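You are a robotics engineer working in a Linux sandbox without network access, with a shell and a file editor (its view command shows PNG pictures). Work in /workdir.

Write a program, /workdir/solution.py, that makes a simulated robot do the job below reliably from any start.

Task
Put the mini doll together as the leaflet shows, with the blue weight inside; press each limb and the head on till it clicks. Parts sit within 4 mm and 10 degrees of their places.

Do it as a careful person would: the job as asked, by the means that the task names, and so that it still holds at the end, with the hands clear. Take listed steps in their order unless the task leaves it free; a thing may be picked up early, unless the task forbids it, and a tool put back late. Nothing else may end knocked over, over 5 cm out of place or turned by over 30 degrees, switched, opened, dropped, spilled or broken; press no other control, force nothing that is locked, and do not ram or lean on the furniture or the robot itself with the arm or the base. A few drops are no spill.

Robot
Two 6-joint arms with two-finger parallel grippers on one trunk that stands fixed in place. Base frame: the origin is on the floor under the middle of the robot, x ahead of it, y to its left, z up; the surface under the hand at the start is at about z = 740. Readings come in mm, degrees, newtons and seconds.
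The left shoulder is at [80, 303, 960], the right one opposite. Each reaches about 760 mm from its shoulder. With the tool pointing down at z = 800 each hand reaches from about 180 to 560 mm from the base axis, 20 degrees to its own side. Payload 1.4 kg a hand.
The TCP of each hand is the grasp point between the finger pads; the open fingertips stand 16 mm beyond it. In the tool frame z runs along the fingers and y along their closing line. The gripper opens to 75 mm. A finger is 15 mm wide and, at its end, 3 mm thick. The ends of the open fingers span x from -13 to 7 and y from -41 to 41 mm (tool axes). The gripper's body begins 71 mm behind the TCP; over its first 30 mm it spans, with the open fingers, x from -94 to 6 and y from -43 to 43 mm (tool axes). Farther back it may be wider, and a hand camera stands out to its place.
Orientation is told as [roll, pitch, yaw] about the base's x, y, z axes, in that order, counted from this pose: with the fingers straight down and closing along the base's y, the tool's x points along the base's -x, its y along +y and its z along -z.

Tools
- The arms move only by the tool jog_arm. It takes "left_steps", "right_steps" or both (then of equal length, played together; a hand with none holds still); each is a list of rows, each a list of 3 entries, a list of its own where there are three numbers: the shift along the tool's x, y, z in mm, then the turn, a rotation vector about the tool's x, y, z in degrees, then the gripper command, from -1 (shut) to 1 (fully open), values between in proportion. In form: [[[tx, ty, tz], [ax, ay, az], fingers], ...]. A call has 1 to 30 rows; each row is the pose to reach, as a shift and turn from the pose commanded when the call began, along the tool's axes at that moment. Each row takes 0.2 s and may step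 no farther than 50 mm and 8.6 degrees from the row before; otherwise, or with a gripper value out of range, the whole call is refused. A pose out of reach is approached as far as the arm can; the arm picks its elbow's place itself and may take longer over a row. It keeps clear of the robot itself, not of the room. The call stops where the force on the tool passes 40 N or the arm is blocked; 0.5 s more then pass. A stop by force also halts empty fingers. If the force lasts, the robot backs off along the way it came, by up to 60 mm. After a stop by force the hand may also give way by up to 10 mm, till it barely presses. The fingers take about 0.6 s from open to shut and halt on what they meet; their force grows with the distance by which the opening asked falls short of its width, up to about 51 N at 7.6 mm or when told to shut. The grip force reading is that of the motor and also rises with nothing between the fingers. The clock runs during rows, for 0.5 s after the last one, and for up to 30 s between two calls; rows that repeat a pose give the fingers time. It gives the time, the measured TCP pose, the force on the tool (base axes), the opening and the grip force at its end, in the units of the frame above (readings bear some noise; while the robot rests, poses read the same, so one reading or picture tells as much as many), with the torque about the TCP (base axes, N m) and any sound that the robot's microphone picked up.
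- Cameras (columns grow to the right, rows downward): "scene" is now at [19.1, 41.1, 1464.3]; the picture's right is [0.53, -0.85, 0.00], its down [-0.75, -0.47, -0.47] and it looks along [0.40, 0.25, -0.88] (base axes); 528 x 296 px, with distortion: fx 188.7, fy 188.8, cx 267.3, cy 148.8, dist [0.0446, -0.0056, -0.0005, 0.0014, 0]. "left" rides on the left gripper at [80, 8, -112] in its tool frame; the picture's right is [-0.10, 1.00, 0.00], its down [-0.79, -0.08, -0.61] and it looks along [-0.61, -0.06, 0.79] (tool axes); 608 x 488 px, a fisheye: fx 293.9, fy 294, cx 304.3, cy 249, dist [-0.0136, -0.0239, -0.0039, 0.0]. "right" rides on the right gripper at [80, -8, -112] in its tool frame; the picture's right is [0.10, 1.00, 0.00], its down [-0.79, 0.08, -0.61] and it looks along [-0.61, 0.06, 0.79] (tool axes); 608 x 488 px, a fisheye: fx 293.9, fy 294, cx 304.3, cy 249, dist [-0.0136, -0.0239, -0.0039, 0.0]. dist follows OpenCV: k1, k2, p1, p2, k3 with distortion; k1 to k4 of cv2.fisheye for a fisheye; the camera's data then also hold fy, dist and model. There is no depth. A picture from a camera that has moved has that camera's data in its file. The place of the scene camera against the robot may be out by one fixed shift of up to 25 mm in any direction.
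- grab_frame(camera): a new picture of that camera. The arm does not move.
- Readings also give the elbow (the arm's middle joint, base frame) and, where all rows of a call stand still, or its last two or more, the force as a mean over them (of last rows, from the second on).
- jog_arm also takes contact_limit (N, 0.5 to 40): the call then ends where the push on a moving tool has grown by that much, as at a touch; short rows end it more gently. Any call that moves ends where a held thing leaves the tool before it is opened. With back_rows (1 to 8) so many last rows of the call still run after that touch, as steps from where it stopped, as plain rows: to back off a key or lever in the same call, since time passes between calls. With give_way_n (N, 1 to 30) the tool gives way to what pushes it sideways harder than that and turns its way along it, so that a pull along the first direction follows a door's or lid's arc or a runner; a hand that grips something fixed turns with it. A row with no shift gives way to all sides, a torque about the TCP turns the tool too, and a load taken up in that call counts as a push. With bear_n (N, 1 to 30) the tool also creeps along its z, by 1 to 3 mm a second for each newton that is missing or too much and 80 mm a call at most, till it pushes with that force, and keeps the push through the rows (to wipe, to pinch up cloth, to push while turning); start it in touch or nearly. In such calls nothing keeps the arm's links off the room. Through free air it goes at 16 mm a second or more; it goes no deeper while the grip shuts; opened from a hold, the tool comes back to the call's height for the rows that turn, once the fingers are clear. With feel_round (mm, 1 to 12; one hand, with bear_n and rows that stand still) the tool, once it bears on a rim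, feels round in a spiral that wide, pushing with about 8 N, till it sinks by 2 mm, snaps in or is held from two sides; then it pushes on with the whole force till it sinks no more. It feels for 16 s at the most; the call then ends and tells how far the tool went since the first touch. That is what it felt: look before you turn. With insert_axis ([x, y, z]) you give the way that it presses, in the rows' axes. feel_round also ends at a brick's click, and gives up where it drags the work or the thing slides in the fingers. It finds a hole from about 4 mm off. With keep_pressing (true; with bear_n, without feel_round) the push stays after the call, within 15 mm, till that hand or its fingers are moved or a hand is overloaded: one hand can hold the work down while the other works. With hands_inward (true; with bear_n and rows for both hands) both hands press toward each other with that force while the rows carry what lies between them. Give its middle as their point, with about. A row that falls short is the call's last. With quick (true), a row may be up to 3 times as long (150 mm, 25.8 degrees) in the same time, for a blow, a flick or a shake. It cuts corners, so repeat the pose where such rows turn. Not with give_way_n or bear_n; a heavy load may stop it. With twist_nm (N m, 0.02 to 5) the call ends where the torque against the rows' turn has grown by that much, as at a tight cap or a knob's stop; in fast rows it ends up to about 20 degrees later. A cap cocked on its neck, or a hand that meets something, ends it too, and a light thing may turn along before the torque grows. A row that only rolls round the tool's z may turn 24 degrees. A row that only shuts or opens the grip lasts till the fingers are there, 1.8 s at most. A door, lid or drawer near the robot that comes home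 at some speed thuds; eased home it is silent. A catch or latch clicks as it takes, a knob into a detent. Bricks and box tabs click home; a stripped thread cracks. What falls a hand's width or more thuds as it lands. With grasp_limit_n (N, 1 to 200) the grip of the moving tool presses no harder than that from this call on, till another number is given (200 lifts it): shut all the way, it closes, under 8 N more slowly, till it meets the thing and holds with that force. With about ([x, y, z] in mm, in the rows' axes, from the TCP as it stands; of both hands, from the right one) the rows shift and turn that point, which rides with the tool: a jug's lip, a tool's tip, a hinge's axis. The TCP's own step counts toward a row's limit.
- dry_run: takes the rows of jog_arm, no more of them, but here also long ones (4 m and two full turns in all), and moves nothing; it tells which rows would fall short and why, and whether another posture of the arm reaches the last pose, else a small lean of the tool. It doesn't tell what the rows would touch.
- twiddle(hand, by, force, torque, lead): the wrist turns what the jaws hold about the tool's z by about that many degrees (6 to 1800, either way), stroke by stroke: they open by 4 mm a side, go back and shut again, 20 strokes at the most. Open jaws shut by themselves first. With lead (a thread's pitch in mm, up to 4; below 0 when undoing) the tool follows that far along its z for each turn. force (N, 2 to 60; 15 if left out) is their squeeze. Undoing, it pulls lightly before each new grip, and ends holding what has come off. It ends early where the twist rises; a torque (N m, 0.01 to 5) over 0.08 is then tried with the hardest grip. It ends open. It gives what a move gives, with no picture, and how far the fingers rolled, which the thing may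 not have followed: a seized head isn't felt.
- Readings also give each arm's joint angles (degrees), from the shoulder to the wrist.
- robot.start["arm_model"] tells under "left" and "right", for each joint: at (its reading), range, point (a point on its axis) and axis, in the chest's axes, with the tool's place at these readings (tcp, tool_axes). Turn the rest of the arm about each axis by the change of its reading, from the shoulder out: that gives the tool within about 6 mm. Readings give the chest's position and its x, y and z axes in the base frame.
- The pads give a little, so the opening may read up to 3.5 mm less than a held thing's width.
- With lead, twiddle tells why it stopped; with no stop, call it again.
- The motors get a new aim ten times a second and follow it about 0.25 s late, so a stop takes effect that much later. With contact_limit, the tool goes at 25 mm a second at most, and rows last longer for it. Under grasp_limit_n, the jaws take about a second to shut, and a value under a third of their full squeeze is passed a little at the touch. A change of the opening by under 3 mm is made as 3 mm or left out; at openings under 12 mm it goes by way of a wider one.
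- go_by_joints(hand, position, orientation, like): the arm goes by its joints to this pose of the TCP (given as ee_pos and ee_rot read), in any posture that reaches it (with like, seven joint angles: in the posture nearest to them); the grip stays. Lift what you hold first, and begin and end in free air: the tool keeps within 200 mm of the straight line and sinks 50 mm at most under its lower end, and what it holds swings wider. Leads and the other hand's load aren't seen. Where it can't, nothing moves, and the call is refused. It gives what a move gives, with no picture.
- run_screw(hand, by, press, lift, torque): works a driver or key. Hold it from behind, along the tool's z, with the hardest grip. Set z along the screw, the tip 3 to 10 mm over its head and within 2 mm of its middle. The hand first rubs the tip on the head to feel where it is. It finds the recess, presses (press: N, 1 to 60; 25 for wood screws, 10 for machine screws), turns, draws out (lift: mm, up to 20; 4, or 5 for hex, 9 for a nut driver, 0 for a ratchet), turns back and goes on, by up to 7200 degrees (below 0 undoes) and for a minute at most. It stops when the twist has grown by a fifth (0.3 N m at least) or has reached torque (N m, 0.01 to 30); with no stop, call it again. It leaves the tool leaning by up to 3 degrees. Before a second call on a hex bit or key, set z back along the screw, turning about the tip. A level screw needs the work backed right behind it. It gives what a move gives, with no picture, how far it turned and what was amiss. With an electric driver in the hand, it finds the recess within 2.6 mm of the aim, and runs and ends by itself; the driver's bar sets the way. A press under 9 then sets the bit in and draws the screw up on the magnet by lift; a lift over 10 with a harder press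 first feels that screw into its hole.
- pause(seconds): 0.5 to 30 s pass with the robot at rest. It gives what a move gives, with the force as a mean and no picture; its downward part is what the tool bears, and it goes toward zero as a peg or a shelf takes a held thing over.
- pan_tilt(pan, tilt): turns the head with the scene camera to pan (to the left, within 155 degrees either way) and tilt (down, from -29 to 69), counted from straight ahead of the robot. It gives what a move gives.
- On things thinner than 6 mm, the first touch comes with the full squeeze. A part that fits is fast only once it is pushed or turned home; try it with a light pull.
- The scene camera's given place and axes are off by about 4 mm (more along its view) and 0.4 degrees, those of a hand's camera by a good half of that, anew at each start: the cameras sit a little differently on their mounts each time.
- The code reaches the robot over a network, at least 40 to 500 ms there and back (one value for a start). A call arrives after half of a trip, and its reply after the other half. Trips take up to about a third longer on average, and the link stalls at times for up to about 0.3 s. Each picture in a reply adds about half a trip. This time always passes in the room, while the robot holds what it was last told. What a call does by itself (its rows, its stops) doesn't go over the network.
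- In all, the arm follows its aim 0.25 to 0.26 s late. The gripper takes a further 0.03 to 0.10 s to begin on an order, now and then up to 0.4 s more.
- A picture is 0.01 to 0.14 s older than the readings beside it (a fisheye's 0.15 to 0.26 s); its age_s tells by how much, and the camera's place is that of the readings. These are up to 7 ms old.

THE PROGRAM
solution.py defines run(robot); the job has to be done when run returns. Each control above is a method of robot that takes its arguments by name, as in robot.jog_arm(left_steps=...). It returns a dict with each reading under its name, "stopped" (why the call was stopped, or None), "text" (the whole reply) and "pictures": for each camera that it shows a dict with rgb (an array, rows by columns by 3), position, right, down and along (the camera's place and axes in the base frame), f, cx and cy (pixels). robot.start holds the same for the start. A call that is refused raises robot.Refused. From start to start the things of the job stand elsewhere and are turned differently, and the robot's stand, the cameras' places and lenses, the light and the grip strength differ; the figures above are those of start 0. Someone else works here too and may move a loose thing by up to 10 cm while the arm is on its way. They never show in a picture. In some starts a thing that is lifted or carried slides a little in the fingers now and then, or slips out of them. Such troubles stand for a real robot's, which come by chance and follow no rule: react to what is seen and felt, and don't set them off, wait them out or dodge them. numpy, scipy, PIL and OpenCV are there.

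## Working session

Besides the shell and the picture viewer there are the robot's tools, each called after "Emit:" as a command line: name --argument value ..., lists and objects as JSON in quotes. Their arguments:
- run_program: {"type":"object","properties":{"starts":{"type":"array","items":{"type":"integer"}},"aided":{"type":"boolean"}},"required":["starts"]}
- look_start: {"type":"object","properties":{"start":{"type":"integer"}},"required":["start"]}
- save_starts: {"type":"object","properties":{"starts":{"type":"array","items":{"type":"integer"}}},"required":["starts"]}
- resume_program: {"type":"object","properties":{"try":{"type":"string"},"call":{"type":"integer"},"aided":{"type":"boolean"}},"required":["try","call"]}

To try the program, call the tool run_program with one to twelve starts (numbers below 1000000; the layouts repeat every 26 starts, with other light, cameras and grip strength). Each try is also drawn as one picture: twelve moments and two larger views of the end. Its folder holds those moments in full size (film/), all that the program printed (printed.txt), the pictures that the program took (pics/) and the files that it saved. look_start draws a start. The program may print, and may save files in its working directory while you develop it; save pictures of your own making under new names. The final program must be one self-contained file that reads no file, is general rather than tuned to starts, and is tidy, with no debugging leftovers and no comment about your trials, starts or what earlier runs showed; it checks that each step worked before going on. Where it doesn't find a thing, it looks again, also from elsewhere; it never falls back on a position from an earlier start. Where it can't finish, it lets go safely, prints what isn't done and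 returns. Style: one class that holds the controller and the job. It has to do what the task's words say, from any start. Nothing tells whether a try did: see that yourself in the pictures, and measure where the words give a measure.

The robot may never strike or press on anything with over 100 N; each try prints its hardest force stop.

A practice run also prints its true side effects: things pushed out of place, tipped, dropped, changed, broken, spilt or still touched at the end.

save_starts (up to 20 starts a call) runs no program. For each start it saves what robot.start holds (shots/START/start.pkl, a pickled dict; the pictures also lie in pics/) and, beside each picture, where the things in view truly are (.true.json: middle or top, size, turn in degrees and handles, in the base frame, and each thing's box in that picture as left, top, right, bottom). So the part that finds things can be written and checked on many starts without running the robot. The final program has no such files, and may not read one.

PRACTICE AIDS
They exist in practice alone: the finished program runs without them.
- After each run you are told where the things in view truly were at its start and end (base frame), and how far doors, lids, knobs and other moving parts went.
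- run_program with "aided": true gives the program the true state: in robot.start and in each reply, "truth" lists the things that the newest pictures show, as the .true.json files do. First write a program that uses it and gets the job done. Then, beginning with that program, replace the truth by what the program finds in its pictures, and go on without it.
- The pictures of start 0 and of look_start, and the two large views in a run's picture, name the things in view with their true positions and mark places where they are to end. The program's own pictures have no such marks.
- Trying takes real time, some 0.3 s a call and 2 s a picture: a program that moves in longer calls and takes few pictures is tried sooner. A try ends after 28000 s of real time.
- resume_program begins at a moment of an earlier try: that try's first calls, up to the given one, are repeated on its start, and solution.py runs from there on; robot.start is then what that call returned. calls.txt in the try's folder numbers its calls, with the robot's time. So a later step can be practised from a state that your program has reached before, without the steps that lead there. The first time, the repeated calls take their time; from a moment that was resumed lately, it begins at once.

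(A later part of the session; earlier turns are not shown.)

```bash
cd /workdir; cat src/k_core.py
```

```text
# ------------------------------------------------------------------- the job

KINDS = ("torso", "head", "weight", "leg", "leg", "left arm", "right arm", "soother")
STATES = 36 + 6 * len(KINDS)
SLACK = np.array([1.3] * 3 + [0.35] * 3)       # what joint offsets leave unexplained of a hand's pose
PLAY = np.array([0.3] * 3 + [0.9] * 3)         # of the joints, as their load changes
HOVER = 85                  # height from which a hand comes down on its work
RELEASE = 11                # the weight is let go so far above its seat
MOVE_COST = {"leg": 2.5, "torso": 1.5}      # against 1 for moving any other part
SURVEY = [(210, 510, 10, 55), (340, 300, 8, 0), (340, 90, 14, -25), (450, 60, 28, -20), (460, 300, 20, 0)]
SCATTER = np.array([0.08, 0.15, 0.25, 0.25, 0.12, 0.1])    # of a joint's rest after a small move
JOINT_SETS = [np.flatnonzero(k >> np.arange(6) & 1) for k in range(1, 64)]


class Setback(Exception):
    """A step did not go as planned and has to be planned anew."""


class DollMaker:
    """Keeps one Kalman estimate of the arms' errors and the parts' poses, and works by it."""

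    def __init__(self, robot):
        self.robot = robot
        self.models = build_models()
        self.covariance = np.zeros((STATES, STATES))
        self.parts = [Record(kind=kind, model=self.models[kind], slot=slice(36 + 6 * i, 42 + 6 * i), pose=None,
                             parent=None, fit=None, last_seen=None, told_from=np.inf, firm=True, moves=0, index=i) for i, kind in enumerate(KINDS)]
        self.torso, self.head, self.weight = self.parts[:3]
        self.soother = self.parts[-1]
        self.hands = [Record(name=name, slot=slice(18 * i, 18 * i + 18), q=None, offsets=np.zeros(6),
                             slack=np.eye(4), asked=OPEN, bias=np.zeros(6), band=DEAD_BAND.copy(),
                             table=None, adrift=True, parked=False, wide=OPEN, way_out=None, index=i) for i, name in enumerate(SIDE)]
        self.jobs, self.done, self.shots, self.site, self.depth, self.clicked = list_jobs(), [], [], None, 0, False
        self.random, self.setbacks = np.random.default_rng(0), 0
        self.room = map_room([], np.zeros((0, 4)))
        self.note(robot.start)
        for hand in self.hands:
            hand.command = forward(hand.name, hand.q)
            hand.mount = inverse(hand.command) @ camera_pose(robot.start["pictures"][hand.name])
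            self.covariance[hand.slot, hand.slot] = np.diag(
                np.r_[[1.4] * 3, [2.8] * 3, SLACK, [1.6] * 3, [0.25] * 3] ** 2)

    def other(self, hand):
        return self.hands[1 - hand.index]

    def held(self, hand):
        return next((part for part in self.parts if part.parent is hand), None)

    # -------------------------------------------------------------- estimate

    def note(self, reply):
        """Takes in the readings of a reply; the farther an arm went, the less is known of its slack."""
        for hand in self.hands:
            if hand.name + "_ee_pos" not in reply:
                continue
            roll, pitch, yaw = reply[hand.name + "_ee_rot"]
            q = backward(hand.name, shift(reply[hand.name + "_ee_pos"])
                         @ turn(2, yaw) @ turn(1, pitch) @ turn(0, roll) @ DOWN)
            if hand.q is not None:
                kept = np.exp(-norm(q - hand.q) / 120)
                k = np.arange(6, 12) + hand.slot.start
                hand.slack = pose_of(kept * twist_of(hand.slack))
                self.covariance[k] *= kept
                self.covariance[:, k] *= kept
                self.covariance[k, k] += (1 - kept ** 2) * SLACK ** 2
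            hand.q = q
            hand.opening = reply[hand.name + "_grip_width"]
            hand.force = np.array(reply[hand.name + "_contact_force"])
        self.clicked |= "snap" in reply.get("text", "") or "click" in reply.get("text", "")
        return reply

    def locate(self, thing, camera=False):
        """Pose of a hand, its camera or a part, and how it moves with the estimate."""
        if thing is None:
            return np.eye(4), np.zeros((6, STATES))
        if hasattr(thing, "kind"):
            pose, moves = self.locate(thing.parent)
            pose = pose @ thing.pose
            moves[:, thing.slot] += adjoint(pose)
            return pose, moves
        tool, moves = self.where(thing), np.zeros((6, STATES))
        pose = tool @ thing.mount if camera else tool
        moves[:, thing.slot] = np.hstack([joint_twists(thing.name, thing.q + thing.offsets),
                                          adjoint(tool), adjoint(pose) * camera])
        return pose, moves

    def where(self, thing):
        if thing is None:
            return np.eye(4)
        if hasattr(thing, "kind"):
            return self.where(thing.parent) @ thing.pose
        return forward(thing.name, thing.q + thing.offsets) @ thing.slack

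    def update(self, moves, information, gradient):
        """Kalman step for a measure that depends on the estimate by moves; gives the measure's change."""
        cross = self.covariance @ moves.T
        gain = cross @ np.linalg.inv(np.eye(len(moves)) + information @ moves @ cross)
        step = -gain @ gradient
        self.covariance -= gain @ information @ cross.T
        self.covariance = (self.covariance + self.covariance.T) / 2
        for hand in self.hands:
            offsets, slack, mount = step[hand.slot].reshape(3, 6)
            hand.offsets = hand.offsets + offsets
            hand.slack, hand.mount = hand.slack @ pose_of(slack), hand.mount @ pose_of(mount)
        for part in self.known():
            part.pose = part.pose @ pose_of(step[part.slot])
        return moves @ step

    def root(self, part):
        """The part on which this one sits, if any, that sits on no other."""
        return self.root(part.parent) if part.parent in self.parts else part

    def family(self, part):
        """The part and all that sits on it."""
        return [part] + [rider for p in self.parts if p.parent is part for rider in self.family(p)]

    def within(self, part, base):
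        return np.eye(4) if part is base else self.within(part.parent, base) @ part.pose

    def known(self):
        return [part for part in self.parts if self.root(part).pose is not None]

    def whole_model(self, part):
        """The part's model with the looks and the bulk of all that sits on it."""
        members = [(p.model, self.within(p, part)) for p in self.family(part) if p is part or p is not self.weight]
        whole = Record(**vars(part.model))
        whole.cloud = np.vstack([apply(pose, m.cloud) for m, pose in members])
        whole.cloud_normal = np.vstack([m.cloud_normal @ pose[:3, :3].T for m, pose in members])
        whole.cloud_colour = np.concatenate([m.cloud_colour for m, _ in members])
        whole.hull = np.vstack([apply(pose, m.hull) for m, pose in members])
        whole.balls = np.vstack([moved_balls(pose, m.balls) for m, pose in members])
        return whole

    def forget(self, part):
        part.last_seen, part.parent, part.pose = apply(self.where(part), part.model.middle), None, None

    def loosen(self, part, mm, degrees):
        """The part may have moved by about so much (numbers or triples in its own axes)."""
        lever = adjoint(shift(part.model.middle))
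        spread = np.r_[np.broadcast_to(mm, 3), np.broadcast_to(degrees, 3)]
        self.covariance[part.slot, part.slot] += lever @ np.diag(spread ** 2.0) @ lever.T

    def assume(self, part, parent, pose, mm, degrees):
        """Starts the estimate of a part anew."""
        part.parent, part.pose = parent, pose
        self.covariance[part.slot] = self.covariance[:, part.slot] = 0
        self.loosen(part, mm, degrees)

    def hand_over(self, part, parent):
        """From now on the part rides with this hand or part, or with none."""
        (pose, moves), (base, base_moves) = self.locate(part), self.locate(parent)
        change = np.eye(STATES)
        change[part.slot] = adjoint(inverse(pose)) @ (moves - base_moves)
        self.covariance = change @ self.covariance @ change.T
        part.parent, part.pose = parent, inverse(base) @ pose

    def put_on_table(self, part):
        """Tells the estimate that the part rests on the table: in its usual way, or else on its lowest point."""
        for _ in range(2):
            pose, moves = self.locate(part)
            foot = pose @ inverse(REST[part.kind])
            spread = np.array([0.4, *[3.0 if part.kind[-3:] in ("leg", "arm") else 0.4] * 2])
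            if foot[2, 2] < np.cos(22 * RAD):
                hull = apply(pose, self.whole_model(part).hull)
                foot, spread = shift(hull[hull[:, 2].argmin()]), np.array([1, np.inf, np.inf])
            misfit = np.array([foot[2, 3] - TABLE, -foot[1, 2] / RAD, foot[0, 2] / RAD])
            information = np.diag(1 / spread ** 2)
            self.update((adjoint(shift(-foot[:3, 3])) @ moves)[2:5], information, information @ misfit)

    def put_in_fingers(self, hand, part):
        """Tells the estimate that the shut fingers have drawn the part into their middle and along their pads."""
        _, pinch, _, lines = HOLDS[part.kind]
        (tool, tool_moves), (pose, moves) = self.locate(hand), self.locate(part)
        point, direction, _ = min(lines, key=lambda line: norm(apply(pose, line[0]) - apply(tool, pinch)))
        point, direction, across = apply(pose, point), pose[:3, :3] @ direction, tool[:3, 1]
        self.loosen(part, 1 + 3 * np.abs(across @ pose[:3, :3]), 4)
        slope = np.array([[*across, 0, 0, 0], [0, 0, 0, *np.cross(direction, across)]])
        misfit = np.array([across @ (point - tool[:3, 3]), across @ direction / RAD])
        information = np.diag(1 / (np.array([0.5, 1]) + np.array([0.02, 0.06]) * hand.opening) ** 2)
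        self.update(slope @ adjoint(shift(-point)) @ (moves - tool_moves), information, information @ misfit)

    # --------------------------------------------------------------- looking

    def snapshot(self, hand):
        picture = self.note(self.robot.grab_frame(camera=hand.name))["pictures"][hand.name]
        colour = table_colour(picture["rgb"])
        if colour is not None:
            hand.table = colour if hand.table is None else 0.6 * hand.table + 0.4 * colour
        view = make_view(picture, hand.table if hand.table is not None else np.array([100, 120, 100.0]))
        view.hand = hand
        return view

    def camera(self, hand):
        return self.where(hand) @ hand.mount

    def surroundings(self, view, part):
        """The other parts and the hands in the frame of this view's camera, and what rides with the part."""
        to_camera = inverse(self.camera(view.hand))
        family = self.family(part)
        return Record(parts=[(p.model, to_camera @ self.where(p)) for p in self.known() if p not in family],
                      riders=[(p.model, self.within(p, part)) for p in family[1:]],
                      hulls=[planes @ inverse(to_camera @ self.where(hand)) for hand in self.hands
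                             for planes in hand_hulls(hand.opening)])

    def expectation(self, view, part):
        """Pose of the part in the camera frame; how its twist about its middle moves with the estimate, and spreads."""
        (camera, camera_moves), (pose, moves) = self.locate(view.hand, camera=True), self.locate(part)
        pose = inverse(camera) @ pose
        middle = apply(pose, part.model.middle)
        moves = adjoint(inverse(camera @ shift(middle))) @ (moves - camera_moves)
        spread = moves @ self.covariance @ moves.T + np.diag([0.3] * 3 + [0.5] * 3) ** 2
        turning = np.trace(spread[3:, 3:]) * (0.6 * part.model.radius * RAD) ** 2
        return Record(pose=pose, middle=middle, moves=moves, spread=spread,
                      wobble=np.sqrt(np.trace(spread[:3, :3]) + turning))

    def match(self, view, part, expected, tries):
        """Best fit of the part around where it is expected; several starts where that is unsure."""
        reach = np.clip(1.5 * expected.wobble * FOCAL / norm(expected.middle), 5, 30)
        reaches = [r for r in (30, 20, 13, 8, 5, 3, 2, 2) if r <= reach]
        around = self.surroundings(view, part)
        random = np.random.default_rng(0)
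        best = None
        for k in range(max(tries, int(reach / 5))):
            start = about(expected.middle, random.multivariate_normal(np.zeros(6), expected.spread) * (k > 0))
            fit = fit_part(view, part.model, expected.pose, expected.spread, around, start @ expected.pose, reaches)
            fit.merit = fit.match * min(1, fit.shown / 40) - 0.004 * fit.oddness
            if best is None or fit.merit > best.merit:
                best = fit
            if best.match > 0.85 and best.shown > 50 and best.oddness < 20:
                break
        best.good = best.match > 0.55 and best.matched > 25 and best.oddness < 45
        return best

    def absorb(self, view, part, fit):
        """Updates the estimate with a fit, allowing for what is wrong in models and lenses."""
        expected = self.expectation(view, part)
        middle = apply(fit.pose, part.model.middle)
        doubt = np.diag([0.1] * 3 + [0.3] * 3) ** 2
        doubt[:3, :3] += 0.004 ** 2 * np.outer(middle, middle)
        damping = np.linalg.inv(np.eye(6) + fit.information @ doubt)
        information, away = damping @ fit.information, twist_about(middle, expected.pose @ inverse(fit.pose))
        away += self.update(expected.moves, information, damping @ fit.gradient + information @ away)
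        part.pose = inverse(self.where(part.parent)) @ self.camera(view.hand) @ about(middle, away) @ fit.pose

    def bare(self, view, part, expected):
        """Whether the picture shows the table where the part should be."""
        points = apply(expected.pose, part.model.cloud[:200])
        uv = project(view, points)
        shows = in_picture(view, uv) & (cast_on_hulls(self.surroundings(view, part).hulls, unit(points)) > norm(points))
        return expected.wobble < 8 and (shows * sample(view.ground, uv)).mean() > 0.6

    def track(self, view, wanted, wobble):
        """Refines the known parts in the picture, nearest first; forgets a loose one that has left its place."""
        eye = self.camera(view.hand)[:3, 3]
        for part in sorted(self.known(), key=lambda p: norm(self.where(p)[:3, 3] - eye) / p.model.radius):
            expected, needed = self.expectation(view, part), part in wanted
            shows = norm(expected.middle) < 520 and in_picture(view, project(view, expected.middle), 10)
            if part.fit is None and (needed or shows) and (part.parent or expected.wobble < wobble):
                part.fit = self.match(view, part, expected, 3 if needed else 1)
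                if part.fit.good:
                    self.absorb(view, part, part.fit)
                elif part.parent is None and self.bare(view, part, expected):
                    self.forget(part)

    def recognise(self, view, patch, colour, any_way):
        """Kind and fit of the part that a patch shows best."""
        camera, best = self.camera(view.hand), Record(merit=0.0)
        for kind in {part.kind for part in self.parts if part.parent is None and part.model.colour == colour}:
            part = next(part for part in self.parts if part.kind == kind and part.parent is None)
            around, model = self.surroundings(view, part), self.whole_model(part)
            around.parts = []
            ways = ways_to_lie(kind, model, any_way and part.pose is None)
            fit = identify(view, camera, model, ways, patch, around, 4 if any_way or part.index < 2 else 1)
            fit.kind, fit.good = kind, True
            best = fit if fit.merit > best.merit else best
        return best

    def discover(self, view, any_way):
        """Tells what the patches are that no well-known part explains."""
        sought = []
        for part in self.parts:
            if part.parent is None and part.pose is None:
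                sought.append(part)
            elif part.parent is None:
                expected = self.expectation(view, part)
                doubtful = not part.fit.good if part.fit else expected.wobble >= 12
                if part in (self.torso, self.head) and part.fit and part.told_from > 250:
                    doubtful |= norm(expected.middle) < 1.1 * part.told_from
                if doubtful and in_picture(view, project(view, expected.middle), 10):
                    sought.append(part)
        if not sought:
            return
        taken = np.zeros(view.ground.shape, np.uint8)
        for part in self.known():
            if self.root(part) not in sought:
                points = apply(self.expectation(view, part).pose, part.model.cloud[:1200])
                for uv, depth in zip(project(view, points).astype(int).tolist(), norm(points)):
                    cv2.circle(taken, uv, int(1.5 + 500 / depth), 1, -1)
        fits = [self.recognise(view, patch, colour, any_way) for colour in {part.model.colour for part in sought}
                for patch in patches(view, colour, taken > 0)]
        for fit in sorted([fit for fit in fits if fit.merit > 0.76], key=lambda f: (f.kind == "leg", -f.merit)):
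            choices = [(self.misfit(view, part, fit), part.index) for part in sought if part.kind == fit.kind]
            if choices and min(choices)[0] < np.inf:
                part = self.parts[min(choices)[1]]
                sought.remove(part)
                self.accept(view, part, fit, anew=min(choices)[0] >= 30)

    def misfit(self, view, part, fit):
        """How ill a newly seen thing fits the part: under 30 it is the part at its place."""
        if part.pose is None:
            return 1000.0
        expected = self.expectation(view, part)
        if part.kind in ROUND:
            fit.pose = fit.pose @ turn(2, azimuth((inverse(fit.pose) @ expected.pose)[:3, 0]))
        away = twist_about(expected.middle, fit.pose @ inverse(expected.pose))
        spread = expected.spread + np.diag([2.0] * 3 + [5.0] * 3) ** 2
        spread[:3, :3] += 0.04 ** 2 * np.outer(expected.middle, expected.middle)
        odd = away @ np.linalg.solve(spread, away)
        if odd < 30:
            return odd
        if norm(away[:3]) > 140 or (part.fit and part.fit.good and part.fit.match > fit.match):
            return np.inf
        return 30 + norm(away[:3]) * (1 + 30 * (part.kind == "leg"))

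    def accept(self, view, part, fit, anew):
        """Takes a recognised thing into the estimate."""
        if anew:
            self.assume(part, None, self.camera(view.hand) @ fit.pose, 60, 5 if part.kind in ROUND else 25)
        if anew or not (part.fit and part.fit.good):
            self.absorb(view, part, fit)
        if anew:
            self.put_on_table(part)
        distance = norm(apply(fit.pose, part.model.middle))
        part.fit, part.told_from = fit, distance if anew else min(distance, part.told_from)

    def look(self, hand, *wanted, any_way=False):
        """Takes a picture and takes in every part in it; tells whether the wanted parts were seen."""
        view = hand.view = self.snapshot(hand)
        for part in self.parts:
            part.fit = None
        self.track(view, wanted, 12)
        self.discover(view, any_way)
        self.track(view, wanted, np.inf)
        return all(part.fit and part.fit.good for part in wanted)

    # ---------------------------------------------------------------- moving

    def joints_for(self, hand, tool):
        """The readings at which the tool truly has this pose."""
        return backward(hand.name, tool @ inverse(hand.slack)) - hand.offsets

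    def play(self, plans, **options):
        """Commands rows of joint angles, given as (hand, rows); False where the robot stopped by itself."""
        count = max(len(rows) for _, rows in plans)
        paths = [np.clip(np.vstack([backward(hand.name, hand.command), rows] + [rows[-1:]] * (count - len(rows))),
                         JOINT_LOW + 0.5, JOINT_HIGH - 0.5) for hand, rows in plans]
        while True:
            poses = [forward(hand.name, path) for (hand, _), path in zip(plans, paths)]
            steps = np.array([[twist_of(m) for m in inverse(p[:-1]) @ p[1:]] for p in poses])
            long = np.flatnonzero(((norm(steps[..., :3]) > 46) | (norm(steps[..., 3:]) > 8)).any(0))
            if not len(long):
                break
            paths = [np.insert(path, long + 1, (path[long] + path[long + 1]) / 2, 0) for path in paths]
        for first in range(1, len(paths[0]), 30):
            steps = {}
            for (hand, _), path in zip(plans, poses):
                twists = [twist_of(m) for m in inverse(hand.command) @ path[first:first + 30]]
                steps[hand.name + "_steps"] = [[t[:3].tolist(), t[3:].tolist(), float(2 * hand.asked / OPEN - 1)]
                                               for t in twists]
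                hand.command = path[first:first + 30][-1]
            reply = self.note(self.robot.jog_arm(**steps, **options))
            if reply["stopped"] or "out of reach" in reply["text"]:
                for hand, _ in plans:
                    hand.command, hand.adrift = forward(hand.name, hand.q), True
                return False
        return True

    def follow(self, hand, path, learn=True, extra=0.0):
        """Moves along a path of readings, leading each joint by its friction; in free air, learns the lag."""
        moving = np.diff(np.vstack([hand.q, path]), axis=0)
        way = np.where(np.abs(moving) > 0.01, np.sign(moving), 0)
        band = hand.band + [0, 0.5 * abs(np.sin(path[-1, 1] * RAD)), 0, 0, 0, 0]
        rows = path + hand.bias + way * (band + extra)
        done = self.play([(hand, np.vstack([rows, rows[-1:], rows[-1:]]))])
        if done and learn:
            short = np.clip(path[-1] - hand.q, -0.5, 0.5) * np.abs(way[-1])
            hand.bias = np.clip(hand.bias + 0.15 * short, -0.6, 0.6)
            hand.band = np.clip(hand.band + 0.08 * way[-1] * short, 0.1, 1.0)
        return done

    def slide(self, hand, *goals, step=12.0, learn=True):
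        """Moves the tool in straight lines through these poses."""
        poses = [self.where(hand)]
        for goal in goals:
            way = twist_of(inverse(poses[-1]) @ goal)
            poses += list(between(poses[-1], goal, int(max(norm(way[:3]), 3 * norm(way[3:])) / step) + 1))
        return self.follow(hand, self.joints_for(hand, np.array(poses[1:])), learn)

    def settle(self, hand, goal, within, point=(0, 0, 0), loose=None, tries=14):
        """Nudges the tool till this point of it is within so much of the goal, less strictly along loose."""
        weights = np.diag([1, 1, 1, 0.35, 0.35, 0.35])
        if loose is not None:
            weights[:3, :3] -= 0.6 * np.outer(loose, loose)
        extra, last = np.zeros(6), np.zeros(6)
        for _ in range(tries):
            tool = self.where(hand)
            centre = apply(tool, point)
            miss = weights @ twist_about(centre, goal @ inverse(tool))
            if norm(miss) < within:
                return True
            moves = weights @ adjoint(shift(-centre)) @ joint_twists(hand.name, hand.q + hand.offsets)
            scatter = (norm(moves.T) * SCATTER) ** 2
            best = np.inf
            for used in JOINT_SETS:
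                trial = np.zeros(6)
                trial[used] = np.linalg.lstsq(moves[:, used], miss, rcond=1e-3)[0]
                cost = norm(miss - moves @ trial) ** 2 + 0.25 * scatter[used].sum()
                if cost < best:
                    best, step = cost, trial
            before, extra = hand.q, extra * (step * last > 0)
            if not self.follow(hand, before + step * np.array([[0.3], [0.7], [1]]), False, extra - 0.1):
                break
            last = step
            extra = np.clip(extra + np.sign(step) * (before + step - hand.q), -0.2, 0.6)
        return False

    def anchor(self, hand, q):
        """Goes to these readings by joints, which also makes the commanded pose known exactly."""
        tool = forward(hand.name, q)
        r = tool @ DOWN
        angles = np.array([np.arctan2(r[2, 1], r[2, 2]), -np.arcsin(r[2, 0]), np.arctan2(r[1, 0], r[0, 0])]) / RAD
        try:
            self.note(self.robot.go_by_joints(hand=hand.name, position=tool[:3, 3].tolist(),
                                              orientation=angles.tolist(), like=np.insert(q, 2, 0).tolist()))
        except self.robot.Refused:
            return
        hand.command, hand.bias, hand.adrift = tool, np.zeros(6), False

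    def set_grip(self, hand, opening, **options):
        hand.asked, hand.wide = opening, opening or hand.asked or hand.wide
        return self.play([(hand, np.array([backward(hand.name, hand.command)] * 4))], **options)

    def strain(self, hand, force, point):
        """By how much the command has to lead the joints for the soft arm to put this force on a point."""
        moves = adjoint(shift(-point)) @ joint_twists(hand.name, hand.q + hand.offsets)
        return moves[:3].T @ force / RAD / 1000 / STIFFNESS

    def slacken(self, hand, share):
        """A change of load shifts the play in the joints, which the readings don't show."""
        k = slice(hand.slot.start + 6, hand.slot.start + 12)
        play = adjoint(inverse(self.where(hand))) @ joint_twists(hand.name, hand.q + hand.offsets) * PLAY
        self.covariance[k, k] += share ** 2 * (play @ play.T + np.diag(0.5 * SLACK) ** 2)
```

```bash
cd /workdir; cat src/l_room.py src/m_plan.py
```

```text
    # ------------------------------------------------------- keeping clear

    def refresh_map(self):
        """Draws the room anew from the survey's pictures, with what is known of the arms by now."""
        shots = [(forward(hand.name, q + hand.offsets) @ hand.mount, view) for hand, q, view, _ in self.shots]
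        balls = [moved_balls(pose, part.model.balls) for part, pose in self.shots[-1][3]]
        self.room = map_room(shots, np.vstack(balls + [np.zeros((0, 4))]))

    def body(self, hand, tools, opening):
        """Balls of the hand and its arm at these tool poses."""
        q = self.joints_for(hand, tools) + hand.offsets
        return np.concatenate([moved_balls(tools, hand_balls(opening)), arm_balls(hand.name, q)], -2)

    def gaps(self, balls, absent=()):
        """For sets of balls, a hand's first: what is left beyond safe margins to the room, and the gap to each part."""
        centres, radii = balls[..., :3], balls[..., 3]
        index = np.arange(balls.shape[-2])
        table = centres[..., 2] - radii - TABLE - np.select([index < FINGERS, index < HAND], [1, 4], -np.inf)
        tall = np.maximum(on_map(self.room.tall, centres), centres[..., 2] - TALL) - radii - 10
        mounts = np.hypot(centres[..., 0] - 60, np.abs(centres[..., 1]) - 300) - 70 - radii
        stand = np.minimum(box_gap(np.maximum(centres, STAND[0] * UP - 1000 * (1 - UP)), STAND) - radii - 6,
                           np.where(centres[..., 2] < 1000, mounts, np.inf))
        room = np.minimum(np.minimum(table, tall), np.where(radii < 40, stand, np.inf)).min(-1)
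        parts = np.full(room.shape + (len(self.parts),), np.inf)
        for part in self.known():
            if part not in absent:
                parts[..., part.index] = ball_gaps(balls, moved_balls(self.where(part), part.model.balls), True).min(-1)
        return room, parts

    def assess(self, hand, tools, opening, close=(), absent=(), margin=3):
        """Cost of having the hand at these poses, infinite where it can't be there, and which parts are in its way.

        The hand is meant to come near the close parts; the absent ones will be gone by then.
        """
        shape, tools = tools.shape[:-2], tools.reshape(-1, 4, 4)
        cost, blocked = np.full(len(tools), np.inf), np.zeros((len(tools), len(self.parts)), bool)
        spare = joint_margin(self.joints_for(hand, tools))
        usable = np.flatnonzero(spare > margin)
        usable = usable[joint_margin(self.joints_for(hand, raised(tools[usable], HOVER))) > 2]
        near = np.isin(np.arange(len(self.parts)), [part.index for part in close])
        for k in np.array_split(usable, len(usable) // 500 + 1):
            room, parts = self.gaps(self.body(hand, tools[k], opening), absent)
            blocked[k] = (parts < 7) & ~near
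            tight = np.clip(1 - parts / np.where(near, 6, 22), 0, 1) * ~blocked[k]
            cost[k] = 0.5 * np.clip(1 - spare[k] / 22, 0, 1) ** 2 + 0.4 * (tight ** 2).sum(1)
            cost[k[(room < 0) | (parts[:, near] < 1).any(1)]] = np.inf
        return cost.reshape(shape), blocked.reshape(shape + (len(self.parts),))

    def clearance(self, hand, path):
        """Least gap at each step of a path of readings, for the arm and what it holds."""
        tools, load, other = forward(hand.name, path + hand.offsets) @ hand.slack, self.held(hand), self.other(hand)
        balls, floor = self.body(hand, tools, hand.opening if load else hand.asked), np.full(len(path), np.inf)
        if load:
            model = self.whole_model(load)
            balls = np.concatenate([balls, moved_balls(tools @ load.pose, model.balls)], 1)
            floor = apply(tools @ load.pose, model.hull)[..., 2].min(1) - TABLE
        room, parts = self.gaps(balls, self.family(load) if load else ())
        arms = ball_gaps(balls, self.body(other, self.where(other), other.opening)).min(1) - 10
        return np.min([room, floor, arms, parts.min(1)], 0)

    def route(self, hand, goal):
        """A path of readings to the goal: up, across by joints, perhaps with the arm drawn in, and down."""
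        start, best = self.where(hand), (-np.inf, None)
        ends = self.clearance(hand, self.joints_for(hand, np.array([start, goal])))
        shoulder = np.array([60, 300 * SIDE[hand.name], 1030])
        swings = azimuth(apply(np.array([start, goal]), -WRIST_TO_TCP) - shoulder)
        drawn_in = tool_pose(shoulder + apply(turn(2, swings), (250, 0, 0)), 8, swings)
        for via in ([], self.joints_for(hand, drawn_in), self.joints_for(hand, self.home(hand)[None])):
            for level in max(start[2, 3], goal[2, 3]) + np.array([-300, -60, 0, 30, 60, 100, 150, 210]):
                rises = []
                for pose in (start, goal):
                    rise = self.joints_for(hand, raised(pose, np.arange(0, max(level - pose[2, 3], 0) + 15, 15)))
                    rises.append(rise[:max(1, np.cumprod(joint_margin(rise) > 1).sum())])
                corners = [rises[0][-1], *via, rises[1][-1]]
                across = np.vstack([np.linspace(a, b, int(np.abs(b - a).max() / 2) + 2)
                                    for a, b in zip(corners, corners[1:])])
                path = np.vstack([rises[0], across, rises[1][::-1]])
                gone, left = (norm(forward(hand.name, path + hand.offsets)[:, :3, 3] - pose[:3, 3])
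                              for pose in (start, goal))
                needed = np.minimum(22, np.minimum(ends[0] - 4 + 0.2 * gone, ends[1] - 4 + 0.2 * left))
                gaps = self.clearance(hand, path)
                spare = (gaps - needed).min() - 100 * (gaps.min() < min(ends.min(), 4) - 4)
                path = np.vstack([rises[0][2::2], across[::3], across[-1:], rises[1][::2][::-1]])
                if spare > 0:
                    return path
                best = max(best, (spare, path), key=lambda choice: choice[0])
        if best[0] < -100:
            raise Setback("no free way for the %s hand" % hand.name)
        return best[1]

    def travel(self, hand, goal):
        hand.parked = False
        self.check(hand, self.follow(hand, self.route(hand, goal)))

    def check(self, hand, done):
        """After a move: has the hand kept what it held, and did it get there?"""
        load = self.held(hand)
        if load and hand.opening < 3:
            self.forget(load)
            raise Setback("the %s slipped out" % load.kind)
        if not done:
            raise Setback("the %s hand was stopped" % hand.name)

    def home(self, hand):
        side = SIDE[hand.name]
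        return tool_pose((300, 390 * side, 1030), 8, 20 * side)

    def park(self, hand):
        if not hand.parked:
            self.travel(hand, self.home(hand))
            if hand.adrift:
                self.anchor(hand, hand.q)
            hand.parked = True

    def viewpoint(self, hand, points, distance, slope, avoid=None, opposite=None):
        """Cost and pose of the best free view of some points, from so far off and so many degrees from above.

        It keeps away from the balls to avoid, and looks across the line of sight that is given as opposite.
        """
        leans, headings, point = np.arange(-24, 65, 8), np.arange(0, 360, 10), points[0]
        offs = np.array([(80 - d * np.sin(a * RAD), y * d, d * np.cos(a * RAD) - 112)
                         for d in distance * np.array([1, 1.3, 1.8]) for a in (2, 16) for y in (-0.4, 0, 0.4)])
        tools = (tool_pose(point, leans[:, None], headings).reshape(-1, 1, 4, 4) @ shift(-offs)).reshape(-1, 4, 4)
        uv = project(hand.view, apply(inverse(tools @ hand.mount), points))
        tools = tools[(in_picture(hand.view, uv, 35) & (uv[..., 1] < 225)).all(1)]
        spare = joint_margin(self.joints_for(hand, tools))
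        tools = tools[spare > 5]
        sight = point - (tools @ hand.mount)[:, :3, 3]
        cost = ((np.arccos(-unit(sight)[:, 2]) / RAD - slope) / 30) ** 2 + 1.5 * (norm(sight) / distance - 1)
        cost += 0.3 * np.abs(apply(inverse(tools), point)[:, 1]) / distance + np.clip(1 - spare[spare > 5] / 20, 0, 1)
        if opposite is not None:
            cost += 2 * (unit(sight[:, :2]) @ unit(opposite[:2])) ** 2
        for k in np.array_split(np.argsort(cost), len(cost) // 200 + 1):
            balls = self.body(hand, tools[k], OPEN)
            room, parts = self.gaps(balls)
            free = (room > 8) & (parts.min(1) > 22)
            if avoid is not None:
                rays = point - sight[k, None] * np.linspace(0.15, 0.9, 14)[:, None]
                free &= ball_gaps(balls, avoid, True).min(1) > 35
                rays = np.dstack([rays, np.zeros(rays.shape[:2])])
                free &= ball_gaps(rays, avoid).min(1) > 12
                free &= ball_gaps(rays, moved_balls(self.where(self.torso), self.whole_model(self.torso).balls)).min(1) > 4
            if free.any():
                return cost[k][free][0], tools[k][free][0]
        return np.inf, None

    # ---------------------------------------------------------------- finding

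    def missing(self):
        return [part for part in self.parts if part.parent is None and part.pose is None]

    def survey(self):
        """Looks over the table from high up with both hands, and maps it."""
        for hand in self.hands:
            self.anchor(hand, hand.q)
            self.check(hand, self.slide(hand, raised(self.where(hand), max(1000 - self.where(hand)[2, 3], 1)), step=30))
        for hand in sorted(self.hands, key=lambda h: SIDE[h.name] * self.where(h)[1, 3]):
            self.park(hand)
        for hand in self.hands:
            side = SIDE[hand.name]
            for x, y, tilt, heading in SURVEY:
                self.travel(hand, tool_pose((x, y * side, 1030), tilt, heading * side))
                self.look(hand)
                self.shots.append((hand, hand.q, hand.view, []))
            self.park(hand)
        self.shots[-1][3].extend((part, self.where(part)) for part in self.known())
        self.refresh_map()

    def visit(self, points, distance, slope, *wanted, any_way=False):
        """Looks at some points with the free hand that has the better view."""
        views = [self.viewpoint(hand, points, distance, slope) + (hand,) for hand in self.hands if not self.held(hand)]
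        _, tool, hand = min(views, key=lambda view: view[0] + 0.3 * view[2].parked)
        if tool is None:
            return False
        self.park(self.other(hand))
        self.travel(hand, tool)
        return self.look(hand, *wanted, any_way=any_way)

    def search(self, *wanted):
        """Looks down on one spot of the table after another till these parts are found."""
        spots = MAP[4::16, 4::16][self.room.flat[4::16, 4::16]]
        spots = spots[np.minimum(*(norm(spots[:, :2] - (60, y)) for y in (300, -300))) < 760]
        for slope, any_way in ((15, False), (35, True)):
            lost = [part for part in wanted if part.pose is None]
            hints = [part.last_seen * (1, 1, 0) + (0, 0, TABLE) for part in lost if part.last_seen is not None]
            centre = np.mean(hints or [self.where(p)[:3, 3] for p in self.known()] or [(450, 0, TABLE)], 0)
            for spot in hints + sorted(spots, key=lambda s: norm(s - centre))[:6 if hints and not any_way else 16]:
                self.visit(spot[None], 290, slope, any_way=any_way or bool(hints))
                if all(part.pose is not None for part in wanted):
                    return True
        return False

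    # --------------------------------------------------------------- planning

    def loose(self):
        return [part for part in self.known() if part.parent not in self.parts and part is not self.torso]

    def carried(self):
        return next((part for part in self.parts if part.parent in self.hands), None)

    def move_cost(self, part):
        """Moving a part costs the more, the more often that was tried for the job at hand."""
        return MOVE_COST.get(part.kind, 1.0) + 0.3 * len(self.family(part)[2:]) + 1.2 * part.moves

    def bother(self, blocked):
        """What it costs to clear these parts away."""
        return blocked @ [self.move_cost(self.root(part)) for part in self.parts]

    def gone_by(self, job):
        """The parts that no longer lie about when the job is done."""
        earlier = {other.kind for other in self.jobs if other.rank < job.rank}
        return [part for part in self.loose() if part.kind in earlier or part.kind == job.kind != "leg"]

    def rate_sites(self, sites):
        """For poses of the doll: what the remaining jobs cost there, and the tool poses that they need."""
        doll = self.family(self.torso)
        total, in_way = np.zeros(len(sites)), np.zeros((len(sites), len(self.parts)), bool)
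        legs, lanes, rows, due = [], [], np.arange(len(sites)), 5
        for job in self.jobs:
            absent, ways = doll + self.gone_by(job), []
            for hand in self.hands:
                roles = [(hand, lane_of(job, job.samples), HOLDS[job.kind][0])]
                if job.holds is not None:
                    roles.append((self.other(hand), job.holds[None, [17, 18, 22]], OPEN))
                way = Record(cost=0, blocked=False, tools=[])
                for worker, tools, opening in roles:
                    tools = sites[:, None, None] @ tools
                    cost, blocked = self.assess(worker, tools, opening, absent=absent, margin=8)
                    cost, blocked = cost.max(1), blocked.any(1)
                    k = (cost + self.bother(blocked)).argmin(1)
                    way.cost, way.blocked = way.cost + cost[rows, k], way.blocked | blocked[rows, k]
                    way.tools.append(tools[rows, 0, k])
                ways.append(way)
            first = np.less(*(way.cost + self.bother(way.blocked) for way in ways))[:, None]
            cost = np.where(first[:, 0], ways[0].cost, ways[1].cost)
            blocked = np.where(first, ways[0].blocked, ways[1].blocked)
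            lanes += [np.where(first[..., None], *tools) for tools in zip(*(way.tools for way in ways))]
            total += np.minimum(cost, 2.5)
            if job.rank == max(1, self.jobs[0].rank):
                due = np.minimum(due, cost)
            if job.kind == "leg":
                legs.append(blocked[:, 3:5].sum(1))
                blocked[:, 3:5] = False
            in_way |= blocked
        if len(legs) == 2:
            total += MOVE_COST["leg"] * (np.minimum(*legs) > 1)
        return total + due + self.bother(in_way), np.stack(lanes, 1)

    def stations(self, part, poses, keep_free=None):
        """Cost of having the part lie at these poses; infinite off the bare table, or too near other things."""
        balls = moved_balls(poses, self.whole_model(part).balls)
        others = [moved_balls(self.where(p), p.model.balls) for p in self.known() if p not in self.family(part)]
        gap = ball_gaps(balls * (1, 1, 0, 1), np.vstack(others + [(0, 0, 0, 0)]) * (1, 1, 0, 1)).min(1)
        edge = (on_map(self.room.edge, balls) - balls[..., 3]).min(1)
        cost = 0.4 * np.clip(1 - gap / 50, 0, 1) + 0.4 * np.clip(1 - edge / 60, 0, 1)
        cost[(gap < 18) | (edge < 22)] = np.inf
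        if keep_free is not None:
            k = np.flatnonzero(cost < np.inf)
            cost[k[ball_gaps(balls[k] * (1, 1, -1, 1), keep_free * (1, 1, -1, 1), True).min(1) < 16]] += 3
        return cost

    def picks(self, part):
        """The ways to take the part where it lies: for each hand and grasp the cost and what is in the way."""
        if part.parent in self.hands:
            return Record(tools=inverse(part.pose)[None], firm=np.array([part.firm]),
                          cost=np.array([[0 if hand is part.parent else np.inf] for hand in self.hands]),
                          blocked=np.zeros((2, 1, len(self.parts)), bool))
        pose = self.where(part)
        grasps = grasps_of(part.kind, part.model, pose)
        rated = [self.assess(hand, pose @ grasps.tools, HOLDS[part.kind][0], self.family(part)) for hand in self.hands]
        cost, grasps.blocked = (np.array(x) for x in zip(*rated))
        grasps.cost = cost + grasps.cost
        return grasps

    def uses(self, job, part, grasps):
        """The ways to bring the part to its seat by these grasps: for each hand and grasp, cost, seat and hindrances."""
        doll, site = self.family(self.torso), self.where(self.torso)
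        tools = shift(job.out * (RELEASE if part is self.weight else 0)) @ job.seats @ grasps.tools[:, None]
        liking = 0.5 * ((tilt_of(tools) - job.tilts[1]) / 24) ** 2 + 0.5 * tools[..., 2, 1] ** 2
        fit = grasps.firm[:, None] & (tilt_of(tools) > job.tilts[0])
        absent = [part] + self.gone_by(job)
        result = Record(cost=[], blocked=[], seat=[])
        for hand in self.hands:
            cost, blocked = np.full(fit.shape, np.inf), np.zeros(fit.shape + (len(self.parts),), bool)
            rated = self.assess(hand, site @ lane_of(job, tools[fit]), HOLDS[job.kind][0], doll, absent, 6)
            cost[fit], blocked[fit] = rated[0].max(0) + liking[fit], rated[1].any(0)
            if job.holds is not None:
                holding, in_way = self.assess(self.other(hand), site @ job.holds, OPEN, doll, absent, 6)
                k = (holding + self.bother(in_way)).argmin()
                cost, blocked = cost + holding[k], blocked | in_way[k]
            rows, seat = np.arange(len(cost)), (cost + self.bother(blocked)).argmin(1)
            for column, values in zip(vars(result).values(), (cost[rows, seat], blocked[rows, seat], seat)):
                column.append(values)
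        return Record(**{name: np.array(column) for name, column in vars(result).items()})

    def best_grasps(self, cost, count):
        """Hands and indices of the cheapest grasps, shuffled a little for variety."""
        order = np.argsort(cost + 0.5 * self.random.random(cost.shape), None)[:count]
        return [(self.hands[h], k) for h, k in zip(*np.unravel_index(order, cost.shape)) if cost[h, k] < np.inf]

    def reachable(self, part, poses, grasps, cost, count):
        """For poses of the part: the least cost of one of these grasps there, and its number among those given back."""
        choices = self.best_grasps(cost, count)
        table = np.full((len(poses), max(len(choices), 1)), np.inf)
        for column, (hand, k) in enumerate(choices):
            there, blocked = self.assess(hand, poses @ grasps.tools[k], HOLDS[part.kind][0], absent=self.family(part))
            table[:, column] = cost[hand.index, k] + there + (100 if part.parent else 2) * self.bother(blocked)
        return table.min(1), table.argmin(1), choices

    def move(self, part, poses, cost, worth=np.inf):
        """Moves the part to the best of these poses that one grasp allows, or first clears the way for that.

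        Does nothing, and tells so, where that would cost more than it is worth.
        """
        grasps = self.picks(part)
        order = np.argsort(cost)[:900]
        poses, cost = poses[order][cost[order] < np.inf], cost[order][cost[order] < np.inf]
        carry, column, choices = self.reachable(part, poses, grasps, grasps.cost + 2 * self.bother(grasps.blocked), 70)
        total = cost + carry + norm(poses[:, :3, 3] - self.where(part)[:3, 3]) / 1500
        if not (total < worth).any():
            return False
        station, (hand, k) = poses[total.argmin()], choices[column[total.argmin()]]
        lanes = np.array([self.where(part), station]) @ grasps.tools[k]
        in_way = self.assess(hand, lanes, HOLDS[part.kind][0], absent=self.family(part))[1].any(0)
        if in_way.any() and not part.parent:
            balls = moved_balls(lanes, hand_balls(OPEN)).reshape(-1, 4)
            self.clear_away(self.parts[in_way.argmax()], np.vstack([balls, moved_balls(station, part.model.balls)]))
        else:
            part.firm, part.moves = grasps.firm[k], part.moves + 1
            self.pick(hand, part, grasps.tools[k])
            self.put_down(hand, part, station)
        return True

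    def places(self, part, count):
        """Poses at which the part could lie in its usual way within reach, drawn by chance."""
        cells = MAP[(self.room.edge > 30) & (MAP[..., 0] < 680) & (np.abs(MAP[..., 1]) < 480)]
        cells = cells[self.random.integers(len(cells), size=count)] + self.random.uniform(-5, 5, (count, 3)) * (1, 1, 0)
        return shift(cells) @ turn(2, self.random.uniform(0, 360, count)) @ REST[part.kind]

    def restage(self, part, keep_free=None, weight=1.0):
        """Lays the part where it can be taken as its job needs, or at least nearer to that."""
        poses = self.places(part, 2500)
        cost = self.stations(part, poses, keep_free)
        poses, cost = poses[cost < np.inf], cost[cost < np.inf]
        grasps = grasps_of(part.kind, part.model, raised(REST[part.kind], TABLE))
        uses = np.min([self.uses(job, part, grasps).cost for job in self.jobs if job.kind == part.kind], 0)
        later = self.reachable(part, poses, grasps, uses - min(uses.min(), 9), 8)[0]
        middling = norm(poses[:, :2, 3] - (420, 0)) / 200
        if not self.move(part, poses, cost + np.minimum(weight * later, weight * 2 + middling + part.moves)):
            raise Setback("no way to move the %s" % part.kind)

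    def clear_away(self, part, keep_free):
        """Moves a part out of these balls, and out of the way of the jobs to come."""
        self.depth += 1
        part = self.root(part)
        if self.depth > 4:
            raise Setback("the %s is in the way" % part.kind)
        if part is self.torso:
            return self.place_doll(np.inf, keep_free)
        site = self.where(self.torso) if self.site is None else self.site
        lanes = moved_balls(self.rate_sites(site[None])[1][0], hand_balls(OPEN)[::2]).reshape(-1, 4)
        self.restage(part, np.vstack([keep_free, lanes, moved_balls(site, self.footprint())]), 0.5)

    def footprint(self):
        """Balls of the whole doll in the torso's frame."""
        return np.vstack([self.whole_model(self.torso).balls]
                         + [moved_balls(job.seats[0], self.models[job.kind].balls) for job in self.jobs])

    def rate_doll(self, sites):
        feet = moved_balls(sites, self.footprint())
        edge = (on_map(self.room.edge, feet) - feet[..., 3]).min(1)
        crowd = self.gaps(feet, self.family(self.torso) + [self.weight])[1] < 6
        return self.rate_sites(sites)[0] + np.clip((15 - edge) / 10, 0, 5) + 0.5 * crowd.sum(1)

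    def place_doll(self, worth, keep_free=None):
        """Moves the doll to where the remaining jobs cost least, if that is less than it is worth."""
        sites = self.places(self.torso, 7000)
        sites = sites[joint_margin(backward("left", tool_pose(sites[:, :3, 3] + 100 * UP, 50, -20))) > 0]
        sites = sites[joint_margin(backward("right", tool_pose(sites[:, :3, 3] + 100 * UP, 50, 20))) > 0]
        cost = self.stations(self.torso, sites, keep_free)
        sites, cost = sites[cost < np.inf][:1500], cost[cost < np.inf][:1500]
        cost += self.rate_doll(sites)
        self.site = sites[cost.argmin()]
        by_stages = cost.min() + self.move_cost(self.torso) + 0.1 * cost + 0.5
        moved = self.move(self.torso, sites, np.minimum(cost, by_stages), worth)
        self.site = None
        if not moved and worth == np.inf:
            raise Setback("no way to move the doll")
        return moved

    def options(self, part, direct):
        """The best way to do each job that is due with this part, as it lies or after laying it elsewhere."""
        grasps = self.picks(part) if direct else grasps_of(part.kind, part.model, raised(REST[part.kind], TABLE))
        for job in self.jobs:
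            if job.rank == self.jobs[0].rank and job.kind == part.kind:
                uses = self.uses(job, part, grasps)
                blocked = uses.blocked | (grasps.blocked if direct else False)
                cost = uses.cost + self.bother(blocked) + (grasps.cost if direct else self.move_cost(part) + 0.7)
                cost += 0.2 * self.setbacks * self.random.random(cost.shape)
                h, k = np.unravel_index(cost.argmin(), cost.shape)
                yield Record(cost=cost[h, k], job=job, part=part, hand=self.hands[h], direct=direct,
                             grasp=grasps.tools[k], seat=job.seats[uses.seat[h, k]], blocked=blocked[h, k])

    def prepare(self):
        """The next job with its part, hand, grasp and seat; or None after a move that makes one easier."""
        self.depth, load, site = 0, self.carried(), self.where(self.torso)
        self.refresh_map()
        upright = site[2, 2] > 0.95 and load is not self.torso
        due = {job.kind for job in self.jobs if job.rank == self.jobs[0].rank}
        plans = [plan for part in self.loose() if part.kind in due and upright and load in (None, part)
                 for direct in (True, False) for plan in self.options(part, direct)]
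        best = min(plans, key=lambda plan: plan.cost, default=Record(cost=np.inf))
        ready = best.cost < np.inf and best.direct and not best.blocked.any()
        if load not in (None, self.torso) and not (ready and self.setbacks < 3):
            self.restage(load)
        elif best.cost == np.inf:
            self.place_doll(np.inf)
        elif not load and (best.cost > 3 or not self.done) and self.place_doll(
                self.rate_doll(site[None])[0] + max(best.cost - 4, 0) - self.move_cost(self.torso)):
            pass
        elif best.blocked.any():
            lanes = np.array([site @ best.seat] + [self.where(best.part)] * best.direct) @ best.grasp
            self.clear_away(self.parts[best.blocked.argmax()], moved_balls(lanes, hand_balls(OPEN)).reshape(-1, 4))
        elif not best.direct:
            self.restage(best.part)
        else:
            return best
        return None
```

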